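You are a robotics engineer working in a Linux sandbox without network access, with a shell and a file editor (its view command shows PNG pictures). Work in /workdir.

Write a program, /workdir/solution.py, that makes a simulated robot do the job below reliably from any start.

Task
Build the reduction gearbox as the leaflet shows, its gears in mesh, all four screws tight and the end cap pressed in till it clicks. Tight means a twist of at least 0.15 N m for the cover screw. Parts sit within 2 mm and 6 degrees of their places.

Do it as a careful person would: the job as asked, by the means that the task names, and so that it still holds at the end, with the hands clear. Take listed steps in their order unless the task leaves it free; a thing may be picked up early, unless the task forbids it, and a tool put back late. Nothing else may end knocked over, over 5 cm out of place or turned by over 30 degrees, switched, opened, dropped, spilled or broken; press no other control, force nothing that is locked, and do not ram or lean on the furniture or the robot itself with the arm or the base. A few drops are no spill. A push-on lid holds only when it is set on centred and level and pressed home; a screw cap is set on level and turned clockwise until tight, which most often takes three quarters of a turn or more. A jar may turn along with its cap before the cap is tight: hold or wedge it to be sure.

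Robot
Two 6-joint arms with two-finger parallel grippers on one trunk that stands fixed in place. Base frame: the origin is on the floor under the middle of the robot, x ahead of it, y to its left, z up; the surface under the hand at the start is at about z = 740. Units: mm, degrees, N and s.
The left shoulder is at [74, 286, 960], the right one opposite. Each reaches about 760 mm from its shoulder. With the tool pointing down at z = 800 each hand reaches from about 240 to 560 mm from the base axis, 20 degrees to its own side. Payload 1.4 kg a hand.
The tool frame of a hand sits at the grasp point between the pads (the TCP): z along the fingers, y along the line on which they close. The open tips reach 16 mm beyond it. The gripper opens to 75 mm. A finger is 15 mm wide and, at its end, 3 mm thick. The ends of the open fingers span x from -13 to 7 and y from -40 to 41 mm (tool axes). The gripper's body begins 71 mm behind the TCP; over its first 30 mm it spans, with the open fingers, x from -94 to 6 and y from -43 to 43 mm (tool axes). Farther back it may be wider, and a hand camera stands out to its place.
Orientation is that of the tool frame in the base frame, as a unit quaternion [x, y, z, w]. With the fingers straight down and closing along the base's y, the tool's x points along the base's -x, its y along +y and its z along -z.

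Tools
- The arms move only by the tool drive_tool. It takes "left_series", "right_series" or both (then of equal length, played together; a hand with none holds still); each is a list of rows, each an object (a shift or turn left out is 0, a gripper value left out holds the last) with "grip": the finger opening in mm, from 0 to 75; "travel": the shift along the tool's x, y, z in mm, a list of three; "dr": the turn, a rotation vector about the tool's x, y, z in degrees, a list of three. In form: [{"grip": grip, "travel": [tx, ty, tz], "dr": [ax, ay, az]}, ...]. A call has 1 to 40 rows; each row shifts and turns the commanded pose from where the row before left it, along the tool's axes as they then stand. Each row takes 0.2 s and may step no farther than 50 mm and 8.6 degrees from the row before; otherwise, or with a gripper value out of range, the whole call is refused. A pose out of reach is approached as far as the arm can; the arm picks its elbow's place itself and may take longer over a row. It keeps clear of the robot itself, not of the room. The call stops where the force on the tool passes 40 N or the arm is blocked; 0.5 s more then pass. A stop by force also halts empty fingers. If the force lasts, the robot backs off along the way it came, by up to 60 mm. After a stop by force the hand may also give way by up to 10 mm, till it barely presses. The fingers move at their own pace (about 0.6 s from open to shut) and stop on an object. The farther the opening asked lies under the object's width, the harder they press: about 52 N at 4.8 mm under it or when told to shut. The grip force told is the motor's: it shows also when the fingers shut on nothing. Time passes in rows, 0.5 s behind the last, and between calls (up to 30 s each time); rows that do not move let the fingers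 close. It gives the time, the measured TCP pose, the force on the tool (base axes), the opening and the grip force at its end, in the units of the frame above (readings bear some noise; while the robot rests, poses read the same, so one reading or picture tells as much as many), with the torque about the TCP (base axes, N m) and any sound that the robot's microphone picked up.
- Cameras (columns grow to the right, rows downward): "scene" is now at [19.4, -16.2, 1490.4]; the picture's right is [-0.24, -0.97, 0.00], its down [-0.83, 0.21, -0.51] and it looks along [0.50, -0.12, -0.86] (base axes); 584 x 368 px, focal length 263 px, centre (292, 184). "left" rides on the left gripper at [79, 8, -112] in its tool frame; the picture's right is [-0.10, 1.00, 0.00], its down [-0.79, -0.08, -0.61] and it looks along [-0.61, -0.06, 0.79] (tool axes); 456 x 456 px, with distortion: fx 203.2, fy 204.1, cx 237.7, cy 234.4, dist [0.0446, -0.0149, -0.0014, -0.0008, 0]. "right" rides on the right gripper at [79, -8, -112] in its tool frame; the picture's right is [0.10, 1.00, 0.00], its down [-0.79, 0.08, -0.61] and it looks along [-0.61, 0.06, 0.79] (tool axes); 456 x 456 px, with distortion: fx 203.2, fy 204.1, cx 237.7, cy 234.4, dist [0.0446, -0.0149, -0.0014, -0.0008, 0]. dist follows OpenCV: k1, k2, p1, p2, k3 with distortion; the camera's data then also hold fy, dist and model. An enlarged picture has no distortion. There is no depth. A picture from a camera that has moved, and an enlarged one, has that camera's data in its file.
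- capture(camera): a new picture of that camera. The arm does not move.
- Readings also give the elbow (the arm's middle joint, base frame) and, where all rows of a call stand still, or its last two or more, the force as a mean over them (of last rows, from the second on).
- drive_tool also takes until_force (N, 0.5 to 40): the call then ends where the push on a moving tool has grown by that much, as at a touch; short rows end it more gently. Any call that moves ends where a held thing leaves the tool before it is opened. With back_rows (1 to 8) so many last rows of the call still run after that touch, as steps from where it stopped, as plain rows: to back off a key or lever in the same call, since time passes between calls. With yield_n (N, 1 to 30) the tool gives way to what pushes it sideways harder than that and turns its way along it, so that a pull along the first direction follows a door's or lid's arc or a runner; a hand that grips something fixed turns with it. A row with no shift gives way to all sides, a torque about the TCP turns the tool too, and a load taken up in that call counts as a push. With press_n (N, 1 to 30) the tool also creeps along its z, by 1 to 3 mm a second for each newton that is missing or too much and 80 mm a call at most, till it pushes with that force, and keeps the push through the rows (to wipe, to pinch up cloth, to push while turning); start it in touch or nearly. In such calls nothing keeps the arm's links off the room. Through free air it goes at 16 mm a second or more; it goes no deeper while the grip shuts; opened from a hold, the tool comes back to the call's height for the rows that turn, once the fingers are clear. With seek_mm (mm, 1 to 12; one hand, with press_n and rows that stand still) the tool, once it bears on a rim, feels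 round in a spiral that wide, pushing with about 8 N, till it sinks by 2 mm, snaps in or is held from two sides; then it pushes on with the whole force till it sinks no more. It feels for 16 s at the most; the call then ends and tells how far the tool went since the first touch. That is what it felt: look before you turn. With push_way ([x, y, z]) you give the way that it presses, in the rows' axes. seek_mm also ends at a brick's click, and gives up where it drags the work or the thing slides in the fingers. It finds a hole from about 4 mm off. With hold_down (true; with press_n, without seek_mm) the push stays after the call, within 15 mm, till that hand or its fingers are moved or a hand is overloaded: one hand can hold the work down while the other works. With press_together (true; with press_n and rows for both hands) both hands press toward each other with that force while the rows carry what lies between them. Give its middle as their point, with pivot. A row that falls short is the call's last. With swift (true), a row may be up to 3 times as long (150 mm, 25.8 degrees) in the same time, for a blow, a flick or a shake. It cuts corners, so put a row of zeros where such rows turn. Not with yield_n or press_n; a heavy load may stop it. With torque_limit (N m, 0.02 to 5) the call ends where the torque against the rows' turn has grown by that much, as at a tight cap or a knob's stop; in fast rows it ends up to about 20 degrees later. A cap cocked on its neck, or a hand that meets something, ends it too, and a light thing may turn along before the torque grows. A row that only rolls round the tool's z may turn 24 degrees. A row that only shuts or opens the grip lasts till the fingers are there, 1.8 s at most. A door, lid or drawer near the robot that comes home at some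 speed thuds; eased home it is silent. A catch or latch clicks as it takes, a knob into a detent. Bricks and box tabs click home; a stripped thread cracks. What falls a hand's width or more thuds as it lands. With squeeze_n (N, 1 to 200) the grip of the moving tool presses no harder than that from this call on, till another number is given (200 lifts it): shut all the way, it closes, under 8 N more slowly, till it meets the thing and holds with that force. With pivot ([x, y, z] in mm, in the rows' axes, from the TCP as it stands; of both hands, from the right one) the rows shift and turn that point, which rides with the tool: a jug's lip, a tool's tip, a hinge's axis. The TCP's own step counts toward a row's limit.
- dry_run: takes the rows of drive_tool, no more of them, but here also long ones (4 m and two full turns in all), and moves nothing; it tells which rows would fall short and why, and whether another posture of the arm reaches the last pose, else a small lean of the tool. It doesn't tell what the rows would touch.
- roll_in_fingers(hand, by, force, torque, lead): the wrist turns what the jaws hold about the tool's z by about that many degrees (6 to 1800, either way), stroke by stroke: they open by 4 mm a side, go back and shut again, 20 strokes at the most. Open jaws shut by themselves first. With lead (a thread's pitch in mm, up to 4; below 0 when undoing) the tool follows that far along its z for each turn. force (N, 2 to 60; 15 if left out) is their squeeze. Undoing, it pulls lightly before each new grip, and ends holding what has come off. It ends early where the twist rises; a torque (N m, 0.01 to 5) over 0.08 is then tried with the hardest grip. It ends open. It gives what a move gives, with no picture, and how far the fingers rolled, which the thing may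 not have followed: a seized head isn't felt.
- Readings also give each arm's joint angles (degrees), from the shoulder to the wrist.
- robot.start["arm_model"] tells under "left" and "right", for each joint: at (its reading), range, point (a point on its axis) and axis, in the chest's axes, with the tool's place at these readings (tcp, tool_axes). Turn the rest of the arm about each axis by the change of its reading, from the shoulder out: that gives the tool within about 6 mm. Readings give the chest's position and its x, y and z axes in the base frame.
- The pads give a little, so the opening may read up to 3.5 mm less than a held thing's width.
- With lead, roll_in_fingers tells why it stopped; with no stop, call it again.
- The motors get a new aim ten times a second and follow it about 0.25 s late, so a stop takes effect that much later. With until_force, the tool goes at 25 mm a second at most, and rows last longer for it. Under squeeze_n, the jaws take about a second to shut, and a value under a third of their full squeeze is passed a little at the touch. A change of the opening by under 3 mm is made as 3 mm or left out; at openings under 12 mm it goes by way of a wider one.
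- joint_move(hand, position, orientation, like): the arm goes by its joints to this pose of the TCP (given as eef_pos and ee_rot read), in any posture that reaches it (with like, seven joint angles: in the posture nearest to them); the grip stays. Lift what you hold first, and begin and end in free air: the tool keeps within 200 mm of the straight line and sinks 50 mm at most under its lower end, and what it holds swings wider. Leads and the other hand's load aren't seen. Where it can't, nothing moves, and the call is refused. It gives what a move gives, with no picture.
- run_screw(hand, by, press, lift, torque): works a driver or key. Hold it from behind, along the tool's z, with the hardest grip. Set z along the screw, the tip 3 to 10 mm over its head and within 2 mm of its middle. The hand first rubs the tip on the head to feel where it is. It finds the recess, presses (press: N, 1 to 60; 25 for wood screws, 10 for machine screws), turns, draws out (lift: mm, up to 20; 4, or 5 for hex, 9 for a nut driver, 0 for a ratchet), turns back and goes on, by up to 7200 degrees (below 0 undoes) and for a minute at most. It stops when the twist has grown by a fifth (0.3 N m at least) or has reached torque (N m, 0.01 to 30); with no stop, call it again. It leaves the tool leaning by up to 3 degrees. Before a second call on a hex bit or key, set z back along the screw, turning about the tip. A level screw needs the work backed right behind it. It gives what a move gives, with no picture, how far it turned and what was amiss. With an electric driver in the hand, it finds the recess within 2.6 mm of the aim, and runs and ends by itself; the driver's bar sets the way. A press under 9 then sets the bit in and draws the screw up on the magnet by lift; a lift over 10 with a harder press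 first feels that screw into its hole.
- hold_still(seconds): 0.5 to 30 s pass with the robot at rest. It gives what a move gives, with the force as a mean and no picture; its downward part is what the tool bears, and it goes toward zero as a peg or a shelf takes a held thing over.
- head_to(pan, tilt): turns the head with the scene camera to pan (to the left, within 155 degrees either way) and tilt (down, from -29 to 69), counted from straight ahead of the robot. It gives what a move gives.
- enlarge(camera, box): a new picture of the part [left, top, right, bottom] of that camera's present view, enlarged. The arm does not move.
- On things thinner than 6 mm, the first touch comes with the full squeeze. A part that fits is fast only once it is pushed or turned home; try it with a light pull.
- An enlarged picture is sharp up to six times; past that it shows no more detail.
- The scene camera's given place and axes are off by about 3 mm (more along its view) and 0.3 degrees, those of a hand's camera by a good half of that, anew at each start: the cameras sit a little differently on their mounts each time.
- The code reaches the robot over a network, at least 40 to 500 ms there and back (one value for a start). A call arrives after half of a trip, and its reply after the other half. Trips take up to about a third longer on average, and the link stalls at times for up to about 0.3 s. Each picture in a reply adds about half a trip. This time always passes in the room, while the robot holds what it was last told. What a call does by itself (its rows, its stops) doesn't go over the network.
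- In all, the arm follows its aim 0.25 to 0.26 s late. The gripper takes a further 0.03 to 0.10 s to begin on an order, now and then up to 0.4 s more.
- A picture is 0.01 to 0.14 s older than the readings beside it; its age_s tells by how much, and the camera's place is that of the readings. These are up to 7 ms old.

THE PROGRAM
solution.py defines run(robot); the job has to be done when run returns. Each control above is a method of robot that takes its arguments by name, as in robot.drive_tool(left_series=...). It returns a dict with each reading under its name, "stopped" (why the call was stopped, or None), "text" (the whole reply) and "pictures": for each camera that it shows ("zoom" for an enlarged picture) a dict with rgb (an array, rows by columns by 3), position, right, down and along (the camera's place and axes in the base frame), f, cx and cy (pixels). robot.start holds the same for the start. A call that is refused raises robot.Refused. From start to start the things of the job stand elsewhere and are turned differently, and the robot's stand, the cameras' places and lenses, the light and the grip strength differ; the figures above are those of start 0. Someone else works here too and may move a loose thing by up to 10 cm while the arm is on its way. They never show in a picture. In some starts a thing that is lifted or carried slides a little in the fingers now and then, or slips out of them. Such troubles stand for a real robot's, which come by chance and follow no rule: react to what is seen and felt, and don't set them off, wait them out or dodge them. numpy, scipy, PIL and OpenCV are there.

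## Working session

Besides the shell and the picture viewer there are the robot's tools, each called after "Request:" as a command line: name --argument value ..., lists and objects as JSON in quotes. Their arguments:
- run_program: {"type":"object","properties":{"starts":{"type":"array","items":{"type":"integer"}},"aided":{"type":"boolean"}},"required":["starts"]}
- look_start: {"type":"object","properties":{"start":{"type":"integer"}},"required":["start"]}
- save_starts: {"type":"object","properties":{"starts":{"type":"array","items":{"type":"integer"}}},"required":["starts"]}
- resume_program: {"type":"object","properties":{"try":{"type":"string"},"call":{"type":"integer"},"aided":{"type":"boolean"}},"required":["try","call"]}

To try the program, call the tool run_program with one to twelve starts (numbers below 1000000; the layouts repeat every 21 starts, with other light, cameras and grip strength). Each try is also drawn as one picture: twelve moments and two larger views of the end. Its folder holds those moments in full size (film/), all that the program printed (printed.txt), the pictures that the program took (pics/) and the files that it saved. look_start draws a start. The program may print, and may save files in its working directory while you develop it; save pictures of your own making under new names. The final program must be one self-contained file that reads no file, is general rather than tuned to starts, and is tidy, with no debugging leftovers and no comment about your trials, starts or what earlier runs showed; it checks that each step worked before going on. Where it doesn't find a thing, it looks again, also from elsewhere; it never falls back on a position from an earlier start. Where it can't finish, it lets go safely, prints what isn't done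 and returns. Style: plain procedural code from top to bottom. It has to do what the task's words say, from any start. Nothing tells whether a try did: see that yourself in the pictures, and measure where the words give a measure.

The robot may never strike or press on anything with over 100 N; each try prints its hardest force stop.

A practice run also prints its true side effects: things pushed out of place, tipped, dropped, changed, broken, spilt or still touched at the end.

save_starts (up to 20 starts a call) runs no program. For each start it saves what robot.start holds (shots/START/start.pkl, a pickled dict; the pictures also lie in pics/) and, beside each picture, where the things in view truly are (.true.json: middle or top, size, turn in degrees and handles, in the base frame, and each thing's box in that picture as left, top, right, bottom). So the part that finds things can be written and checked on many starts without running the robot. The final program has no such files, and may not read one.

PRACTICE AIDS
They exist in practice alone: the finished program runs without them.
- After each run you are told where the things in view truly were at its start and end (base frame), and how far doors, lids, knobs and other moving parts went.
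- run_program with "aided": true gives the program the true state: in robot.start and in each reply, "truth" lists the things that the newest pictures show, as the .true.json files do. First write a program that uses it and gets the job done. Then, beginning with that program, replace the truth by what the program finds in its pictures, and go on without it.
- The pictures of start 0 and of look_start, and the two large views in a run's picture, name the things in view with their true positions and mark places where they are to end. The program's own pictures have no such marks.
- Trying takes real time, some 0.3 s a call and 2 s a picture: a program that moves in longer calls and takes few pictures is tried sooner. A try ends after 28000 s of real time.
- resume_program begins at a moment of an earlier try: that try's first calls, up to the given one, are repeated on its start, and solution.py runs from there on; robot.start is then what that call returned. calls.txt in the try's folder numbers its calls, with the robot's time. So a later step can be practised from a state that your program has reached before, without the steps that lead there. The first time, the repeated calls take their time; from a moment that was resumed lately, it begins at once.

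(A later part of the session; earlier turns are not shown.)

```bash
cd /workdir && cat src/7_steps.py src/9_run.py tests/log.py tests/drill.py
```

```text
# ---------------------------------------------------------------- building parts in

PITCH, THREAD = 1.25, 8.1   # of the screws, and how far they go into the housing
TIGHT = 0.25                # the twist that ends their turning, in N m
LAG = 2.7                   # a part that stays so far over its aim has been stopped
CLEAR = BENCH + 92          # fingertips are clear of the gearbox at this height
SLAB = (6, 6, 1.5, 0.3, 0.3, 2)

# How far over its seat a part is held last, lined up first and last, and sunk.
DESCENTS = {"floor bearing": (5, (62, 10), (4.5,)), "shaft": (0, (62, 16), (8, 3, -1)), "cover": (0, (50, 12), (4, -1)),
            "end bearing": (11, (48, 37), (27, 17, 9)), "middle bearing": (11, (40, 16), (9,)),
            "screw": (THREAD, (34, 19), (12, 8)), "cap": (3, (35, 9), (4, 1.5))}
# What to try in turn where a part is stopped: shifts along and across the fingers, and a turn for gear teeth.
NUDGES = [(0, 0, 0), (0, 0, 9), (1.3, 0, -9), (-1.3, 0, 17), (0, 1.3, 4), (0, -1.3, -4), (2.4, 0, 13), (-2.4, 0, -13)]
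# How far aside, above and leaning a part may seem to be when it is home, and when it has entered its seat.
HOME = {"bearing": (3, 1.6, 4), "cover": (5, 4, 2.5), "screw": (3, 3.5, 6), "cap": (3, 2, 4),
        **dict.fromkeys(SHAFTS, (4, 3.5, 5))}
ENTERED = {**HOME, "bearing": (3, 11, 15), "screw": (3, 12.5, 15), "cap": (3, 11, 15)}


def sight(hand, seat):
    """The pose of a seat as the hand finds it now. The held cover hides the housing from the hand
    camera, so for the cover the head camera tells how the two lie to each other."""
    kind, pose = holding(hand)
    if kind != "cover":
        return look_at_gearbox(hand, 8) @ seat
    seen = look("scene", SHAPES["cover"], [pose], 12, SLAB)
    require(seen is not None, "the cover isn't seen over the housing")
    return pose @ inv(seen) @ state["housing"]["pose"] @ seat


def align(hand, seat, height, tolerance):
    """Brings the held thing to a height over its seat in the gearbox. Gives the seat's pose as seen."""
    for count in range(5):
        seen = sight(hand, seat)
        miss = (raised(seen, height) - holding(hand)[1])[:3, 3]
        if count == 4 or norm(miss[:2]) < tolerance and abs(miss[2]) < 3:
            return seen
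        move(hand, [raised(seen, height) @ state["held"][hand][1]], step=12)


def sink(hand, seen, heights, back):
    """Lowers the held thing toward its seat through some heights. Where it is stopped, the hand wiggles
    it on a spiral, and a gear that stands on teeth also to and fro. Tells whether it got down; if not, it is lifted back."""
    thing, grasp = state["held"][hand]
    for height in heights:
        aim = raised(seen, height)
        move(hand, [aim @ grasp], step=3)
        if (holding(hand)[1] - aim)[2, 3] > LAG:
            angles = np.radians(np.arange(1, 25) * 45)
            spiral = np.minimum(angles / 3, 3.5)[:, None] * np.c_[np.cos(angles), np.sin(angles), 0 * angles]
            turns = turn(Z, 10 * np.sin(angles / 3) * (thing["kind"] in SHAFTS and height > 5))
            move(hand, [*(frame(spiral) @ aim @ turns @ grasp), aim @ grasp], start=aim @ grasp)
            if (holding(hand)[1] - aim)[2, 3] > LAG + 1.5:
                move(hand, [raised(seen, back) @ grasp], step=6, start=aim @ grasp)
                return False
    return True


def insert(hand, seat, descent):
    """Carries the held part to the gearbox, lowers it into a seat and lets it go."""
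    _, (first, last), heights = descent
    kind = holding(hand)[0]
    travel(hand, raised(state["housing"]["pose"] @ seat @ state["held"][hand][1], first))
    look_in_hand(hand)
    if kind != "cover":
        look_at_gearbox(hand, 20)
    align(hand, seat, first, 2.5)
    for along, across, angle in NUDGES:
        side = tool(hand)[:3, 1] * [1, 1, 0]
        shift = frame((along * np.cross(side, Z) + across * side) @ state["housing"]["pose"][:3, :3])
        seen = align(hand, shift @ seat @ turn(Z, angle * (kind in SHAFTS)), last, 0.7)
        if sink(hand, seen, heights, last + 2):
            return let_go(hand, 2.5 if kind == "bearing" else 4, max(CLEAR - apply(tool(hand), 16 * Z)[2], 25))
        look_in_hand(hand)
    raise Trouble(f"the {kind} doesn't go in")


def offset(thing, seat):
    """How a part lies to a seat: aside, above and leaning."""
    pose = inv(state["housing"]["pose"] @ seat) @ thing["pose"]
    return np.array([norm(pose[:2, 3]), pose[2, 3], lean(pose)])


def lies_in(thing, seat, tolerances):
    return np.all(offset(thing, seat) < tolerances[thing["kind"]]) and offset(thing, seat)[1] > -6


def inspect(hand, thing):
    """Measures how a part lies in the gearbox. Gives its pose as the hand finds it."""
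    kind, expected = thing["kind"], inv(state["housing"]["pose"]) @ thing["pose"]
    if kind == "cover":
        gearbox, spread = state["housing"]["pose"], (6, 6, 5, 4, 4, 2)
    else:
        gearbox, spread = look_at_gearbox(hand, 10, (kind, thing["pose"])), (2, 2, 4, 5, 5, 0.01)
    guesses = [gearbox @ raised(expected, rise) for rise in (0, -4, -9)]
    seen = look(hand, SHAPES[kind], guesses, 7, spread, heights=obstacles(thing)[0])
    if seen is None:
        forget(thing)
    require(seen is not None, f"the {kind} isn't seen in its seat")
    thing["pose"] = state["housing"]["pose"] @ inv(gearbox) @ seen
    return seen


def press(thing, seat, forces):
    """Presses a bearing or the cap home with the fingertips, harder each time till it clicks."""
    kind, pose = thing["kind"], state["housing"]["pose"] @ seat
    (costs,), (grasps,) = grasp_costs(kind, [raised(pose, 7)], 0, obstacles(thing), PRESSING_HOLDS)
    costs += np.repeat([0.5 * (hand in state["parked"]) for hand in SIDE], len(TILTS))
    require(np.isfinite(costs.min()), f"the {kind} can't be reached for pressing")
    hand, grasp = list(SIDE)[costs.argmin() // len(TILTS)], seat @ grasps[costs.argmin()]
    clear = max(CLEAR - apply(state["housing"]["pose"] @ grasp, 16 * Z)[2], 25)
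    travel(hand, raised(state["housing"]["pose"] @ grasp, clear), grip=PRESSING_HOLDS[kind][0]["width"])
    proud = max(offset(thing, seat)[1], 4)
    for height in (clear, proud + 8, proud + 3):
        aim = look_at_gearbox(hand, 20 if height == clear else 8, (kind, thing["pose"])) @ grasp
        command = raised(aim, height)
        move(hand, [command], step=12)
    for force in forces:
        command, start = straining(hand, aim, np.r_[-force * Z, 0, 0, 0]), command
        heard = state["heard"]
        if drive(hand, [command], step=4, rest=2, start=start)["stopped"]:
            command = None
        if command is None or state["heard"] != heard:
            break
    move(hand, [raised(aim, clear)], step=12, start=command)
    set_grip(hand, 45)
    thing["pose"] = raised(pose, 2)
    inspect(hand, thing)


def plan_strokes(foot, maps):
    """The hand, its grasp and the run of angles that turn a screw best."""
    plans = []
    for hand in SIDE:
        angles = heading(foot - arm_base(hand)) + np.arange(120, -121, -10)
        for tilt in (15, 22, 28, 35):
            grasp = frame(-2 * X) @ hold(13, 18, tilt)["pose"]
            poses = frame(foot) @ turn(Z, angles) @ grasp
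            fine = np.isfinite(effort(hand, poses, 13, 5, maps)) & (room(hand, poses) > 14)
            stroke = max((run[good] for run, good in zip(*(np.split(each, np.flatnonzero(~fine)) for each in (angles, fine)))), key=len)
            plans.append((len(stroke) - tilt / 5 - (hand in state["parked"]), hand, grasp, stroke))
    return max(plans, key=lambda plan: plan[0])[1:]


def tighten(thing, seat):
    """Turns a screw by its head, stroke by stroke, till two strokes running end at the tightening twist."""
    hand, grasp, angles = plan_strokes(apply(state["housing"]["pose"], seat[:3, 3]), obstacles(thing))
    require(len(angles) > 6, "the screw can't be reached for turning")

    def at(angle, sunk=0.0):
        return frame(np.r_[foot[:2], max(foot[2] - sunk, bottom)]) @ turn(Z, angle) @ grasp

    def arc(first, last):
        return np.linspace(first, last, int(abs(last - first) / 22) + 2)[1:]

    foot, bottom = thing["pose"][:3, 3], -np.inf
    travel(hand, raised(at(angles[len(angles) // 2]), 28), grip=23)
    foot = inspect(hand, thing)[:3, 3]
    require(lies_in(thing, seat, ENTERED), "the screw has missed its hole")
    bottom, heights = foot[2] - offset(thing, seat)[1], obstacles(thing)[0]
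    move(hand, [raised(at(angle), 14) for angle in arc(angles[len(angles) // 2], angles[0])], swift=True)
    move(hand, [raised(at(angles[0]), 9)])
    turned = stops = strokes = 0
    while stops < 2 and turned < (THREAD / PITCH + 2.5) * 360 and strokes < 60:
        seen = look(hand, SHAPES["screw"], [frame(foot)], 5, (2, 2, 0.3, 0.3, 0.3, 0.01), heights=heights)
        require(seen is not None, "the screw isn't seen in its hole")
        foot, strokes = seen[:3, 3], strokes + 1
        for _ in range(2):
            if norm((at(angles[0]) - tool(hand))[:3, 3]) > 1.1:
                move(hand, [at(angles[0])], step=8)
        poses = [at(angle, (angles[0] - angle) / 360 * PITCH) for angle in arc(angles[0], angles[-1])]
        stopped = drive(hand, poses, grip=0, start=at(angles[0]), swift=not stops, torque_limit=TIGHT)["stopped"]
        swept = (angles[0] - heading((tool(hand) @ inv(grasp))[:3, 0]) + 20) % 360 - 20
        if opening(hand) > 6:
            turned, stops = turned + swept, stops + 1 if "torque" in str(stopped) else 0
            foot = foot - Z * swept / 360 * PITCH
        move(hand, [at(angle) for angle in arc(angles[0] - swept, angles[0])], grip=23, swift=True,
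             start=None if stopped else poses[-1])
    move(hand, [raised(at(angle), 28) for angle in np.r_[angles[0], arc(angles[0], angles[len(angles) // 2])]], swift=True)
    thing["pose"] = state["housing"]["pose"] @ seat
    inspect(hand, thing)
    require(stops == 2, "the screw doesn't get tight")


# ---------------------------------------------------------------- the steps

def awkwardness(poses, maps):
    """How ill places of the housing suit the work of the two arms."""
    points = apply(poses, [(x, 0, 0) for x in POCKETS] + [(x, y, 0) for x, y in SCREW_HOLES])
    far = np.array([norm((points - arm_base(hand))[..., :2], axis=-1) for hand in SIDE])
    pockets, screws = np.maximum(far[..., :3] - 505, 0) / 60, np.maximum(far[..., 3:].min(0) - 490, 0) / 30
    return (pockets ** 2).sum((0, 2)) + (screws ** 2).sum(1)


def lifting_cost(poses, maps):
    """What it costs to take the cover from places on the bench to the housing."""
    seats = state["housing"]["pose"] @ frame(FLANGE * Z) @ turn(Z, np.array([0, 180]))
    putting = grasp_costs("cover", seats, 2.5, maps)[0].min(0)
    return (2 * grasp_costs("cover", poses, 6, maps)[0] + putting - putting.min()).min(1)


def prepare():
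    """Calibrates the arms, and slides the housing to where both can work on it."""
    calibrate()
    for _ in range(3):
        if relocate(state["housing"], awkwardness):
            calibrate()


def install(kind, seats, descent):
    """Builds a part in at one of some seats, from wherever it lies now, and checks that it is home."""
    seats = [seat for seat in seats if not any(other in SHAFTS and kind in SHAFTS and np.allclose(seat[:2, 3], taken[:2, 3])
                                               for other, taken in state["built"])]
    if not loose(kind) or state["unsure"] and len(loose(kind)) < wanted()[kind]:
        scan(kind)
    require(loose(kind), f"no {kind} is found")
    thing = loose(kind)[0]
    seat = min(seats, key=lambda seat: offset(thing, seat)[0])
    if not lies_in(thing, seat, ENTERED):
        if kind == "cover":
            while relocate(thing, lifting_cost):
                survey(head_tiles())
                require(loose(kind), "the cover isn't found")
                thing = loose(kind)[0]
            find_housing()
        rise = descent[0]
        plan = fetch(loose(kind), [state["housing"]["pose"] @ raised(seat, rise) for seat in seats])
        thing, seat = plan["thing"], raised(inv(state["housing"]["pose"]) @ plan["target"], -rise)
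        insert(plan["hand"], seat, descent)
        if kind != "screw":
            inspect(plan["hand"], thing)
            require(lies_in(thing, seat, ENTERED), f"the {kind} has missed its seat")
    if kind == "screw":
        tighten(thing, seat)
    elif kind == "cap":
        press(thing, seat, (10, 18, 26))
    elif kind == "bearing" and (seat[2, 3] > FLANGE or not lies_in(thing, seat, HOME)):
        press(thing, seat, (2, 7))
    require(lies_in(thing, seat, HOME), f"the {kind} isn't home")
    forget(thing)
    state["built"].append((kind, seat))


def find_housing():
    """Measures the open gearbox with the head camera."""
    for hand in SIDE:
        park(hand)
    seen = look("scene", gearbox_shape(), [state["housing"]["pose"]], 15, SLAB)
    require(seen is not None, "the gearbox isn't seen where it was")
    state["housing"]["pose"] = standing(*apply(seen, Z * FLANGE)[:2], heading(seen[:3, 0]))


def free_hands():
    """Puts down what a hand still holds."""
    for hand in SIDE:
        if state["held"][hand] and opening(hand) > 5:
            with suppress(Trouble):
                put_away(hand)
        if state["held"][hand]:
            state["held"][hand] = None
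            set_grip(hand, opening(hand) + 10)


def persist(step, *arguments):
    """Does a step; after a trouble it frees the hands, looks at the bench again and starts over.
    Gives the last trouble if the step still fails."""
    state["unsure"], state["shunned"] = False, []
    for attempt in range(6):
        try:
            if attempt and step is not prepare:
                survey(head_tiles())
            return step(*arguments)
        except Trouble as trouble:
            last = trouble
            state["shunned"] += [tool(hand) for hand in SIDE if hand not in state["parked"]]
            state["unsure"] = True
            free_hands()
    return last


def run(robot):
    def seats(height, *places):
        return [frame([x, y, height]) for x, y in places]

    ends = (POCKETS[0], 0), (POCKETS[2], 0)
    steps = [("housing", prepare)]
    steps += [("floor bearing", install, "bearing", seats(POCKET_FLOOR, (x, 0)), DESCENTS["floor bearing"]) for x in POCKETS]
    steps += [("output shaft", install, "output", seats(POCKET_FLOOR, *ends), DESCENTS["shaft"]),
              ("cluster gear", install, "cluster", seats(POCKET_FLOOR, (0, 0)), DESCENTS["shaft"]),
              ("input pinion", install, "pinion", seats(POCKET_FLOOR, *ends), DESCENTS["shaft"]),
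              ("cover", install, "cover", seats(FLANGE, (0, 0)), DESCENTS["cover"])]
    steps += [("cover bearing", install, "bearing", seats(FLANGE + 6, (x, 0)), DESCENTS["end bearing" if x else "middle bearing"])
              for x in POCKETS]
    steps += [("screw", install, "screw", seats(FLANGE - THREAD, hole), DESCENTS["screw"]) for hole in SCREW_HOLES]
    steps += [("end cap", install, "cap", seats(FLANGE + 14, (0, 0)), DESCENTS["cap"])]

    wake(robot)
    while steps:
        trouble = persist(*steps[0][1:])
        if trouble:
            print(f"Stopped because {trouble}. Not done: {', '.join(step[0] for step in steps)}.")
            break
        del steps[0]
    for hand in SIDE:
        with suppress(Trouble):
            park(hand)


# ======== practice-only logging
import pickle, time, os, traceback, gzip
np.set_printoptions(suppress=True, precision=2, linewidth=200)
DEV = {"n": 0, "fits": [], "looks": [], "step": -1, "resume": None, "until": 99, "troubles": 0}
def log(*a): print("[%d %.0fs]" % (DEV["n"], state.get("read", {}).get("clock", 0)), *a, file=open("log.txt", "a"))
def wrap(f):
    old = globals()[f.__name__[1:]]
    globals()[f.__name__[1:]] = lambda *a, **k: f(old, *a, **k)
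def _trouble(self, *a):
    DEV["troubles"] += 1
    log("TROUBLE", *a, "<", [fr.name for fr in traceback.extract_stack()[:-1] if fr.name[0] not in "_<" and "solution" in fr.filename][::-1][:6])
    Exception.__init__(self, *a)
Trouble.__init__ = _trouble
@wrap
def _call(old, control, **k):
    DEV["n"] += 1
    r = old(control, **k)
    if r.get("heard"): log("HEARD", r["heard"])
    if r.get("stopped"): log("STOP", r["stopped"][:90])
    return r
@wrap
def _enlarged(old, *a):
    v = old(*a); v["n"] = DEV["n"]; return v
@wrap
def _fit(old, view, model, pose, *a, **k):
    r = old(view, model, pose, *a, **k)
    if "n" in view:
        kind = [n for n, m in SHAPES.items() if m is model]
        DEV["fits"].append((view["n"], kind[0] if kind else list(state["built"]) if "parts" in model else model, view["pose"], view["f"], view["centre"], r[0], r[1], pose, np.packbits(view["free"] > 0.5) if not DEV["fits"] or DEV["fits"][-1][0] != view["n"] else None))
    return r
def save(name):
    keep = {k: v for k, v in state.items() if k != "robot"}
    keep["read"] = {k: v for k, v in state["read"].items() if k != "pictures"}
    keep["lens"] = {k: dict(v, rgb=np.zeros(v["rgb"].shape[:2] + (0,)), free=None) for k, v in state["lens"].items()}
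    pickle.dump((DEV["n"], keep), gzip.open("%s.pkl.gz" % name, "wb", compresslevel=1))
def restore(robot, path):
    DEV["n"], keep = pickle.load(gzip.open(path, "rb"))
    state.update(keep, robot=robot)
    state["read"].update({k: v for k, v in robot.start.items() if k != "pictures"})
def dump(): pickle.dump(DEV["fits"], open("fits.pkl", "wb")); pickle.dump(DEV["looks"], open("looks.pkl", "wb"))
@wrap
def _wake(old, robot):
    if DEV["resume"]: restore(robot, "/workdir/runs/%s/step%d.pkl.gz" % DEV["resume"])
    else: old(robot)
@wrap
def _persist(old, step, *a):
    DEV["step"] += 1
    if DEV["resume"] and DEV["step"] < DEV["resume"][1]: return None
    if DEV["step"] > DEV["until"]: return "enough"
    save("step%d" % DEV["step"]); log("==== STEP", DEV["step"], *a[:1])
    try: return old(step, *a)
    finally: dump()
def guarded(f):
    def run(robot):
        try: f(robot)
        except Exception: log(traceback.format_exc()); print(traceback.format_exc()[-300:])
        finally: dump(); log("END built", len(state["built"]), "troubles", DEV["troubles"])
    return run
run = guarded(run)
def F(hand, what=""):
    r = state["read"]; log(what, "at", tool(hand)[:3, 3].round(1), "F", r[hand + "_contact_force"], "T", r[hand + "_wrist_torque"], "open", opening(hand), r[hand + "_grip_force"])
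def rel(pose, H=None):
    H = state["housing"]["pose"] if H is None else H
    p = inv(H) @ pose
    return "%s lean %.1f" % (p[:3, 3].round(2), lean(p))
def snap(hand, size=1.0):
    c = tool(hand) @ state["mount"][hand]; w = dict(state["lens"][hand], pose=c)
    enlarged(hand, w, pixels(w, apply(tool(hand), [0, 0, 16])), size); log(" snap")
@wrap
def _look(old, hand, model, poses, *a, **k):
    r = old(hand, model, poses, *a, **k); DEV["looks"].append((DEV["n"], poses, a[:2]))
    log("   look", hand[0], ([n for n, m in SHAPES.items() if m is model] + ["gearbox"])[0], "q %.2f" % max(f[6] for f in DEV["fits"][-3:] if f[0] == DEV["n"]), None if r is None else untwist(inv(poses[0]) @ r).round(1))
    return r
@wrap
def _sink(old, hand, seen, heights, back):
    for h in heights:
        ok = old(hand, seen, [h], back); log("  sink", h, "ok" if ok else "BLOCKED", rel(holding(hand)[1], seen), state["read"][hand + "_contact_force"])
        if not ok: return False
    return True
@wrap
def _align(old, hand, seat, height, *a, **k):
    r = old(hand, seat, height, *a, **k); log("  aligned", height, rel(holding(hand)[1], r)); return r
@wrap
def _plan_carry(old, thing, *a, **k):
    t = time.process_time(); p = old(thing, *a, **k)
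    log(" plan", thing["kind"], thing["pose"][:3, 3].round(), "lean %.0f" % lean(thing["pose"]), p["hand"], "cost %.2f" % p["cost"], "final" if p["final"] else "stage %s lean %.0f" % (p["target"][:3, 3].round(), lean(p["target"])),
        "w", p["width"], "gap", p["gap"], "tilts %.0f %.0f" % tuple(np.degrees(np.arcsin(-(q @ p["grasp"])[2, 0])) for q in (thing["pose"], p["target"])), "%.1fs" % (time.process_time() - t))
    return p
@wrap
def _plan_slide(old, thing, *a):
    t = time.process_time(); p = old(thing, *a)
    if np.isfinite(p["cost"]): log(" SLIDE plan", thing["kind"], p["hand"], "%.1f" % p["cost"], p["path"][0][:2, 3].round(), "->", p["path"][-1][:2, 3].round(), "yaw %.0f -> %.0f" % tuple(heading(p["path"][k][:3, 0]) for k in (0, -1)), "w", p["width"], "at", p["grasp"][:2, 3].round(), "tilt %.0f" % (180 - lean(p["grasp"])), [t["kind"] for t in p["in way"]], "%.1fs" % (time.process_time() - t))
    else: log(" SLIDE plan none")
    return p
@wrap
def _pick(old, plan):
    log(" PICK", plan["thing"]["kind"], plan["hand"])
    if not old(plan): return log("  REPLAN")
    log("  picked", opening(plan["hand"]), state["read"][plan["hand"] + "_grip_force"], untwist(inv(plan["grasp"]) @ state["held"][plan["hand"]][1]).round(1))
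    return True
@wrap
def _plan_snatch(old, thing, maps):
    p = old(thing, maps); log(" SNATCH", thing["pose"][:3, 3].round(), "cost %.2f" % p["cost"], *((p["hand"], p["width"], untwist(turn(Y, 78) @ p["grasp"]).round(), p["target"][:2, 3].round()) if "hand" in p else ())); return p
@wrap
def _straining(old, hand, pose, load):
    log("   strain", load.round(1), "at", tool(hand)[:3, 3].round(1), "aim-here", (pose - tool(hand))[:3, 3].round(1), untwist(pose @ inv(tool(hand)))[5].round(1), "F", state["read"][hand + "_contact_force"], "open", opening(hand))
    return old(hand, pose, load)
@wrap
def _survey(old, tiles):
    t = time.process_time(); old(tiles)
    log(" SURVEY %.0fs" % (time.process_time() - t), "yaw %.1f" % heading(state["housing"]["pose"][:3, 0]), " ".join("%s%s%s" % (t["kind"][:3], middle_of(t["kind"], t["pose"])[:2].round().astype(int), "L%.0f" % lean(t["pose"]) if lean(t["pose"]) > 3 else "") for t in state["things"]))
@wrap
def _scan(old, kind):
    log(" SCAN", kind); old(kind); log(" scanned", [t["pose"][:3, 3].round() for t in loose(kind)])
@wrap
def _solve_offsets(old, s):
    r = old(s); log("   offsets", s[-1][0], state["offsets"][s[-1][0]].round(1), "misses", r[1].round(1)); return r
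@wrap
def _inspect(old, hand, thing):
    r = old(hand, thing); log("  INSPECT", thing["kind"], rel(thing["pose"])); return r
@wrap
def _plan_strokes(old, foot, maps):
    r = old(foot, maps); log("  strokes", r[0], "tilt %.0f" % (180 - lean(r[1])), "range", 10 * len(r[2]) - 10); return r
@wrap
def _set_down(old, hand, target, *a):
    log(" SET DOWN", target[:3, 3].round(), "lean %.0f" % lean(target)); old(hand, target, *a)
@wrap
def _drive(old, hand, poses, *a, **k):
    if len(poses) == 25 and state["held"][hand]: log("   WIGGLE from", (tool(hand) - poses[-1])[:3, 3].round(1))
    r = old(hand, poses, *a, **k)
    if "torque_limit" in k: log("   stroke", (inv(tool(hand)) @ poses[-1])[:3, 3].round(1), "z %.1f" % poses[-1][2, 3], opening(hand), r[hand + "_wrist_torque"][2])
    return r
@wrap
def _plan_rake(old, thing, maps):
    p = old(thing, maps); log(" RAKE plan", thing["pose"][:3, 3].round(), "cost %.2f" % p["cost"], *((p["hand"], p["stroke"].round(), "tilt %.0f" % (180 - lean(p["touch"]))) if "hand" in p else ())); return p
@wrap
def _rake(old, plan):
    a = plan["thing"]["pose"]; log(" RAKE", plan["thing"]["kind"]); old(plan); log(" RAKED", (middle_of(plan["thing"]["kind"], plan["thing"]["pose"]) - middle_of(plan["thing"]["kind"], a)).round(1))

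def drill(kind, place):
    near = [t for t in loose(kind) if norm(middle_of(kind, t["pose"])[:2] - place) < 150 or len(loose(kind)) == 1]
    require(near, "none")
    thing = min(near, key=lambda t: norm(middle_of(kind, t["pose"])[:2] - place))
    seat = {'bearing': (0, 0, 11), 'output': (45, 0, 7), 'cluster': (0, 0, 7), 'pinion': (-45, 0, 7), 'screw': (80, 35, 49), 'cap': (0, 0, 66)}[kind]
    plan = fetch([thing], [state["housing"]["pose"] @ frame(seat)])
    travel(plan["hand"], raised(plan["target"] @ state["held"][plan["hand"]][1], 70)); look_in_hand(plan["hand"])
    put_away(plan["hand"])
DRILLS = {(682, -65): [("output", (761, 91)), ("bearing", (782, 262)), ("screw", (533, -281))],
          (492, -133): [("pinion", (742, 232)), ("screw", (464, -381)), ("screw", (736, -247)), ("bearing", (701, 112))],
          (469, -63): [("screw", (376, -424)), ("screw", (591, -544))],
          (431, -288): [("screw", (327, -358)), ("screw", (369, -418)), ("screw", (650, -456))]}
def run(robot):
    wake(robot)
    tiles = head_tiles(); survey(tiles)
    key = min(DRILLS, key=lambda k: norm(state["housing"]["pose"][:2, 3] - k))
    if persist(prepare): return
    for d in DRILLS[key]: log("RESULT", persist(drill, *d))
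    for hand in SIDE: park(hand)
run = guarded(run)
```

```bash
cd /workdir && cat runs/032_start89/log.txt | cut -c1-260 | head -90; cat lg.py | head -40; cat show.py
```

```text
[10 11s]  SURVEY 12s yaw 136.7 hou[686 -65] cov[ 688 -356] bea[565 217] bea[621 341] bea[447 221] bea[501  52] bea[414  69] bea[785 262] clu[519  76] out[763  90] cap[534 -13] pin[511 285] scr[ 474 -362]L75 scr[ 551 -164]L79 scr[ 534 -280]L77 scr[ 474 -313]L79
[10 11s] ==== STEP 0
[16 11s]  SURVEY 15s yaw 136.7 hou[686 -65] cov[ 688 -356] bea[565 217] bea[621 341] bea[447 221] bea[501  52] bea[414  69] bea[785 262] clu[519  76] out[763  90] cap[534 -13] pin[511 285] scr[ 475 -362]L75 scr[ 551 -164]L79 scr[ 533 -279]L77 scr[ 474 -313]L79
[20 53s]    offsets right [ 0.5  0.2 -0.2  0.3  1.9  0.4] misses [0.4]
[22 57s]    offsets right [ 0.2  0.1 -0.   0.4  1.5 -0. ] misses [0.9 0.9]
[24 61s]    offsets right [ 0.3  0.1 -0.1  0.5  1.5  0. ] misses [0.5 1.7 1.1]
[26 65s]    offsets right [0.4 0.1 0.1 0.3 1.8 0.4] misses [0.5 2.  0.8 0.8]
[26 65s]  SURVEY 15s yaw 137.1 hou[683 -68] cov[ 688 -359] bea[561 214] bea[616 338] bea[443 217] bea[498  48] bea[411  64] bea[781 260] clu[517  72] out[761  89] cap[532 -17] pin[506 281] scr[ 476 -368]L76 scr[ 551 -168]L79 scr[ 535 -285]L77 scr[ 475 -319]L79
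[26 65s]  SLIDE plan housing right 18.3 [683. -68.] -> [483.  -8.] yaw 137 -> 92 w 11 at [88.  0.] tilt 42 ['bearing', 'bearing', 'cluster', 'cap'] 2.6s
[26 65s]  plan cluster [517.  72. 740.] lean 0 right cost 1.22 final w 17.1 gap 6 tilts 35 35 0.3s
[26 65s]  PICK cluster right
[28 89s]    look r cluster q 0.30 None
[28 89s] TROUBLE the cluster isn't where it was < ['require', 'locate', 'pick', 'fetch', 'relocate', 'prepare']
[35 97s]  SURVEY 19s yaw 137.1 hou[683 -68] cov[ 688 -359] bea[561 214] bea[616 338] bea[443 217] bea[498  48] bea[411  64] bea[781 260] clu[583 121]L37 out[761  89] cap[532 -17] pin[506 281] scr[ 477 -369]L76 scr[ 551 -169]L77 scr[ 535 -285]L77 scr[ 475 -319]
[38 127s]    offsets right [0.3 0.1 0.  0.2 1.6 0.1] misses [0.2]
[40 131s]    offsets right [ 0.2  0.1  0.   0.4  1.5 -0.1] misses [0.3 0.3]
[42 135s]    offsets right [ 0.1 -0.   0.2  0.3  1.3 -0.1] misses [0.4 0.5 0.8]
[44 139s]    offsets right [ 0.2 -0.   0.3  0.1  1.6  0.2] misses [0.4 0.6 0.7 0.6]
[44 139s]  SURVEY 14s yaw 137.2 hou[683 -69] cov[ 689 -360] bea[560 213] bea[615 337] bea[443 216] bea[498  46] bea[411  63] bea[780 260] clu[583 120]L37 out[760  88] cap[532 -19] pin[505 280] scr[ 477 -370]L76 scr[ 551 -170]L79 scr[ 535 -286]L77 scr[ 475 -321
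[44 139s]  SLIDE plan housing right 16.3 [683. -69.] -> [483.  -9.] yaw 137 -> 92 w 11 at [88.  0.] tilt 42 ['bearing', 'bearing', 'cap'] 2.0s
[44 139s]  plan cap [532. -19. 740.] lean 0 right cost 0.77 final w 34 gap 6 tilts 28 28 0.3s
[44 139s]  PICK cap right
[46 161s]    look r cap q 0.89 [ 0.4  2.6 -0.5  0.3  0.   0. ]
[48 163s]    look r cap q 0.85 [-0.2  0.2  0.1  0.1  0.1 -0. ]
[50 166s]   picked 32.1 58.4 [-0.7  0.  -0.7 -0.1 -0.1 -0.2]
[50 166s]  SET DOWN [ 476. -538.  740.] lean 0
[52 172s]    look r cap q 0.86 [ 0.4  0.5  0.1  1.8 -0.4 -0. ]
[56 178s]  SLIDE plan housing right 14.3 [683. -69.] -> [483.  -9.] yaw 137 -> 92 w 11 at [88.  0.] tilt 42 ['bearing', 'bearing'] 2.4s
[56 178s]  plan bearing [498.  46. 740.] lean 0 right cost 0.80 final w 28 gap 6 tilts 28 28 0.3s
[56 178s]  PICK bearing right
[58 188s]    look r bearing q 1.00 [ 2.3  0.3 -0.4  0.1  0.3  0. ]
[60 189s]    look r bearing q 0.96 [-0.   0.4  0.3 -0.   0.2  0. ]
[62 193s]   picked 26.5 58.2 [-0.  -0.   0.7  0.1  0.1 -0.1]
[62 193s]  SET DOWN [ 450. -184.  740.] lean 0
[64 196s]    look r bearing q 0.94 [ 0.5  0.1 -0.1  0.3 -0.   0. ]
[68 202s]  SLIDE plan housing right 12.3 [683. -69.] -> [483.  -9.] yaw 137 -> 92 w 11 at [88.  0.] tilt 42 ['bearing'] 2.6s
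[68 202s]  plan bearing [411.  63. 740.] lean 0 right cost 0.40 final w 28 gap 6 tilts 20 20 0.6s
[68 202s]  PICK bearing right
[70 210s]    look r bearing q 1.00 [ 1.6  2.2  0.3  0.3  0.6 -0. ]
[72 212s]    look r bearing q 0.99 [ 0.2 -0.2 -0.2  0.2  0.1 -0. ]
[74 215s]   picked 26.7 57.9 [ 0.6  0.   0.6 -0.4  0.   0.1]
[74 215s]  SET DOWN [ 444. -279.  740.] lean 0
[76 219s]    look r bearing q 0.95 [ 0.3  0.4  0.3  0.3 -0.   0. ]
[80 225s]  SLIDE plan housing right 10.3 [683. -69.] -> [483.  -9.] yaw 137 -> 92 w 11 at [88.  0.] tilt 42 [] 2.7s
[80 225s]  PICK housing right
[82 232s]    look r housing q 0.81 [-0.8  2.1  1.   0.8 -0.3  0.1]
[84 234s]    look r housing q 0.79 [-0.5  2.1  0.3  0.1 -0.2  0. ]
[86 237s]    look r housing q 0.78 [-0.4 -0.3  0.2 -0.  -0.1  0.1]
[90 244s] TROUBLE the fingers have missed the housing < ['pick', 'slide', 'relocate', 'prepare', 'persist', 'run']
[97 252s]  SURVEY 13s yaw 137.2 hou[683 -69] cov[ 689 -360] bea[560 213] bea[615 337] bea[443 216] bea[ 452 -185] bea[780 259] bea[ 448 -280] clu[584 120]L37 out[760  88] cap[ 481 -540] pin[505 280] scr[ 477 -370]L76 scr[ 551 -170]L77 scr[ 535 -286]L77 scr[ 47
[100 276s]    offsets right [ 0.2  0.1  0.1  0.2  1.5 -0.1] misses [0.2]
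[102 280s]    offsets right [ 0.1  0.1  0.1  0.4  1.3 -0.3] misses [0.3 0.3]
[104 284s]    offsets right [ 0.1  0.   0.1  0.3  1.3 -0.2] misses [0.4 0.5 0.6]
[106 288s]    offsets right [ 0.2 -0.1  0.4  0.1  1.6  0.1] misses [0.4 0.6 0.6 0.5]
[106 288s]  SURVEY 12s yaw 137.3 hou[683 -69] cov[ 689 -361] bea[615 337] bea[560 213] bea[443 215] bea[780 259] bea[ 452 -186] bea[ 448 -281] clu[584 119]L37 out[761  87] cap[ 482 -541] pin[505 280] scr[ 477 -370]L76 scr[ 551 -170]L79 scr[ 535 -287]L77 scr[ 4
[106 288s]  SLIDE plan housing right 12.2 [683. -69.] -> [483.  -9.] yaw 137 -> 92 w 11 at [88.  0.] tilt 42 [] 1.7s
[106 288s]  PICK housing right
[108 307s]    look r housing q 0.80 [-1.7  2.1  1.   0.8 -0.4  0.1]
[110 309s]    look r housing q 0.79 [ 0.   1.6  0.3  0.1 -0.1  0.2]
[114 316s] TROUBLE the fingers have missed the housing < ['pick', 'slide', 'relocate', 'prepare', 'persist', 'run']
[121 324s]  SURVEY 12s yaw 137.2 hou[683 -69] cov[ 689 -361] bea[615 337] bea[560 213] bea[443 215] bea[780 259] bea[ 452 -186] bea[ 448 -281] clu[580 120]L38 out[761  87] cap[ 482 -541] pin[505 280] scr[ 477 -370]L76 scr[ 551 -170]L79 scr[ 535 -287]L77 scr[ 4
[124 347s]    offsets right [ 0.2  0.   0.1  0.4  1.4 -0.1] misses [0.2]
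[126 350s]    offsets right [-0.  -0.   0.2  0.5  1.2 -0.5] misses [0.9 0.8]
[128 354s]    offsets right [ 0.1  0.   0.1  0.4  1.3 -0.2] misses [0.5 1.6 0.9]
[130 358s]    offsets right [ 0.3 -0.1  0.4  0.1  1.6  0.2] misses [0.4 1.6 1.  0.7]
[130 358s]  SURVEY 15s yaw 137.2 hou[683 -69] cov[ 688 -361] bea[616 337] bea[560 213] bea[443 216] bea[ 452 -186] bea[780 259] bea[ 448 -281] clu[584 119]L37 out[761  87] cap[ 481 -541] pin[506 280] scr[ 477 -370]L76 scr[ 551 -170]L79 scr[ 535 -287]L77 scr[ 4
[130 358s]  SLIDE plan housing right 14.2 [683. -69.] -> [483.  -9.] yaw 137 -> 92 w 11 at [88.  0.] tilt 42 [] 1.9s
[130 358s]  PICK housing right
[132 380s]    look r housing q 0.82 [-1.4  2.1  1.1  0.8 -0.4  0.2]
[134 382s]    look r housing q 0.79 [ 1.8  1.1 -0.3  0.1 -0.2  0.2]
[136 384s]    look r housing q 0.78 [-1.7  0.3  1.5 -0.2  0.1 -0. ]
[140 390s] TROUBLE the fingers have missed the housing < ['pick', 'slide', 'relocate', 'prepare', 'persist', 'run']
[147 398s]  SURVEY 14s yaw 137.2 hou[683 -69] cov[ 688 -361] bea[616 337] bea[560 213] bea[443 216] bea[ 452 -186] bea[ 448 -281] bea[780 259] clu[583 119]L37 out[761  87] cap[ 481 -541] pin[506 280] scr[ 477 -370]L76 scr[ 551 -170]L79 scr[ 535 -287]L77 scr[ 4
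[150 424s]    offsets right [ 0.3  0.   0.1  0.4  1.7 -0.1] misses [0.2]
[152 428s]    offsets right [ 0.2 -0.1  0.4  0.4  1.4 -0.2] misses [0.5 0.5]
[154 432s]    offsets right [ 0.3 -0.2  0.6  0.1  1.7  0.3] misses [0.6 0.6 0.4]
[156 436s]    offsets right [ 0.4 -0.2  0.6  0.1  1.9  0.5] misses [0.7 0.8 0.2 1. ]
[156 436s]  SURVEY 12s yaw 136.9 hou[682 -69] cov[ 687 -361] bea[561 213] bea[617 337] bea[443 216] bea[781 258] bea[ 451 -185] bea[ 446 -280] clu[584 120]L37 out[761  87] cap[ 478 -540] pin[506 281] scr[ 474 -369]L76 scr[ 549 -170]L77 scr[ 473 -320]L79 scr[ 5
[156 436s]  SLIDE plan housing right 17.1 [682. -69.] -> [482.  -9.] yaw 137 -> 92 w 11 at [88.  0.] tilt 42 [] 1.6s
[156 436s]  PICK housing right
[158 455s]    look r housing q 0.84 [-0.7  2.2  1.3  0.9 -0.3  0.1]
[160 457s]    look r housing q 0.78 [-0.2  1.8 -0.1  0.2 -0.1  0.2]
[162 459s]    look r housing q 0.78 [-0.2  0.2  1.  -0.1  0.   0. ]
[166 466s] TROUBLE the fingers have missed the housing < ['pick', 'slide', 'relocate', 'prepare', 'persist', 'run']
[173 474s]  SURVEY 12s yaw 136.9 hou[682 -69] cov[ 687 -361] bea[617 337] bea[561 213] bea[443 216] bea[ 451 -185] bea[781 258] bea[ 446 -280] clu[583 120]L37 out[760  87] cap[ 478 -540] pin[506 281] scr[ 475 -369]L76 scr[ 549 -170]L77 scr[ 533 -286]L76 scr[ 4
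[176 497s]    offsets right [ 0.2 -0.1  0.2  0.4  1.8  0. ] misses [0.2]
[178 501s]    offsets right [ 0.1 -0.1  0.2  0.4  1.6 -0.1] misses [0.3 0.2]
[180 505s]    offsets right [ 0.1 -0.1  0.2  0.4  1.4 -0.1] misses [0.6 0.5 0.8]
[182 509s]    offsets right [ 0.2 -0.1  0.3  0.2  1.7  0.2] misses [0.6 0.7 0.8 0.7]
[182 509s]  SURVEY 16s yaw 137.1 hou[683 -69] cov[ 688 -361] bea[616 337] bea[560 212] bea[443 215] bea[ 452 -186] bea[780 258] bea[ 448 -281] clu[583 119]L37 out[761  87] cap[ 481 -541] pin[506 280] scr[ 476 -370]L76 scr[ 551 -170]L79 scr[ 535 -287]L77 scr[ 4
"python lg.py 031_63 [from_step]: the notable lines of a log"
import sys,re
for r in [a for a in sys.argv[1:] if '_' in a]:
    first=([int(a) for a in sys.argv[1:] if '_' not in a]+[0])[0];step=0;out=[];strokes=0
    print('#####',r)
    for l in open('runs/%s/log.txt'%r.replace('_','_start')):
        l=l.rstrip();m=re.search(r'STEP (\d+)',l)
        if m: step=int(m[1])
        if step<first: continue
        if 'stroke [' in l: strokes+=1;continue
        if 'torque grew' in l: out[-1]+=' |%d:T'%strokes;strokes=0;continue
        q=re.search(r'look . \w+ q (\S+)',l)
        p=re.search(r' plan .* cost (\S+) (\w+)',l)
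        if m: out.append(re.sub(r'==== ','',l))
        elif q and (float(q[1])<.55 or 'None' in l) or p and (float(p[1])>2.5 or p[2]!='final') or re.search('TROUBLE|STOP|WIGGLE|BLOCKED|SLIDE|RAKE|SNATCH|REPLAN|SCAN|scanned|HEARD|END|Traceback|Error|SET DOWN',l) or 'SURVEY' in l and '-s' in sys.argv:
            out.append('  '+re.sub(r"\s+"," ",re.sub(r" < \[.*",lambda m:' <'+','.join(w for w in re.findall(r'\w+',m[0]) if w not in('require','persist','run','install')),l))[:170])
    s=''
    for o in out: s+=(' ' if o[0]=='[' and s and s.split('\n')[-1][:1]=='[' else '\n')+o
    print(s.strip())
"python show.py RUNDIR n1 n2 ... : overlays the best fits of these calls' pictures -> v/a.png"
from dev import *
import os
def files(run):
    ns=[int(l.split()[0]) for l in open(run+'/calls.txt') if 'enlarge' in l];fs=sorted(glob.glob(run+'/pics/*_zoom.png'),key=lambda f:int(os.path.basename(f).split('_')[0]))
    return dict(zip(ns[::-1],fs[::-1]))
def model(m):
    if isinstance(m,list): state['built']=m;return gearbox_shape()
    return m
def overlay(run,n,k=1,F=None):
    F=F if F is not None else pickle.load(open(run+'/fits.pkl','rb'))
    f=files(run)[n]
    rgb=cv2.imread(f)[:,:,::-1].astype('f4');mine=[x for x in F if x[0]==n];best={}
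    for x in mine:
        key=x[1] if isinstance(x[1],str) else 'other'
        if key not in best or x[6]>=best[key][6]-.03: best[key]=x
    if not mine: im=cv2.resize((255*(rgb[:,:,::-1]/255)**.7).astype('u1'),None,fx=k,fy=k)
    else:
        x=mine[0];view=dict(rgb=rgb,pose=x[2],f=x[3],centre=x[4],free=np.ones(rgb.shape[:2],'f4'),floor=-np.inf)
        im=draw(view,[(model(b[1]),b[5]) for b in best.values()],k)
    cv2.putText(im,'%d '%n+' '.join('%s %.2f'%(key,b[6]) for key,b in best.items()),(4,14),0,.5,(255,255,255),1,cv2.LINE_AA)
    return im
if __name__=='__main__':
    ims=[];k=1;cols=4
    for a in sys.argv[1:]:
        if a[0]=='k': k=float(a[1:])
        elif a[0]=='c': cols=int(a[1:])
        elif '_' in a: run=glob.glob('runs/'+a.replace('_','_start'))[0]
        elif '-' in a:
            lo,hi=map(int,a.split('-'));ims+=[overlay(run,n,k) for n in range(lo,hi+1) if n in files(run)]
        else: ims.append(overlay(run,int(a),k))
    mont(ims,'v/a.png',cols,1)
```

```bash
cd /workdir && sed -n 80,92p runs/032_start89/calls.txt | cut -c1-400; python show.py 032_89 28 82 84 86 c4; ls runs/032_start89 runs/032_start89/film
```

```text
80 225.3 s drive_tool
81 232.3 s drive_tool
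82 232.8 s enlarge
83 234.4 s drive_tool
84 235.0 s enlarge
85 236.6 s drive_tool
86 237.1 s enlarge
87 239.4 s drive_tool
88 240.7 s drive_tool
89 242.3 s drive_tool
90 244.2 s drive_tool
91 251.8 s drive_tool
92 252.1 s enlarge
runs/032_start89:
calls.txt
film
film.png
fits.pkl
log.txt
looks.pkl
pics
printed.txt
solution.py
step0.pkl.gz

runs/032_start89/film:
00_0s.png
01_26s.png
02_61s.png
03_97s.png
04_135s.png
05_188s.png
06_221s.png
07_268s.png
08_324s.png
09_380s.png
10_455s.png
11_544s.png
```

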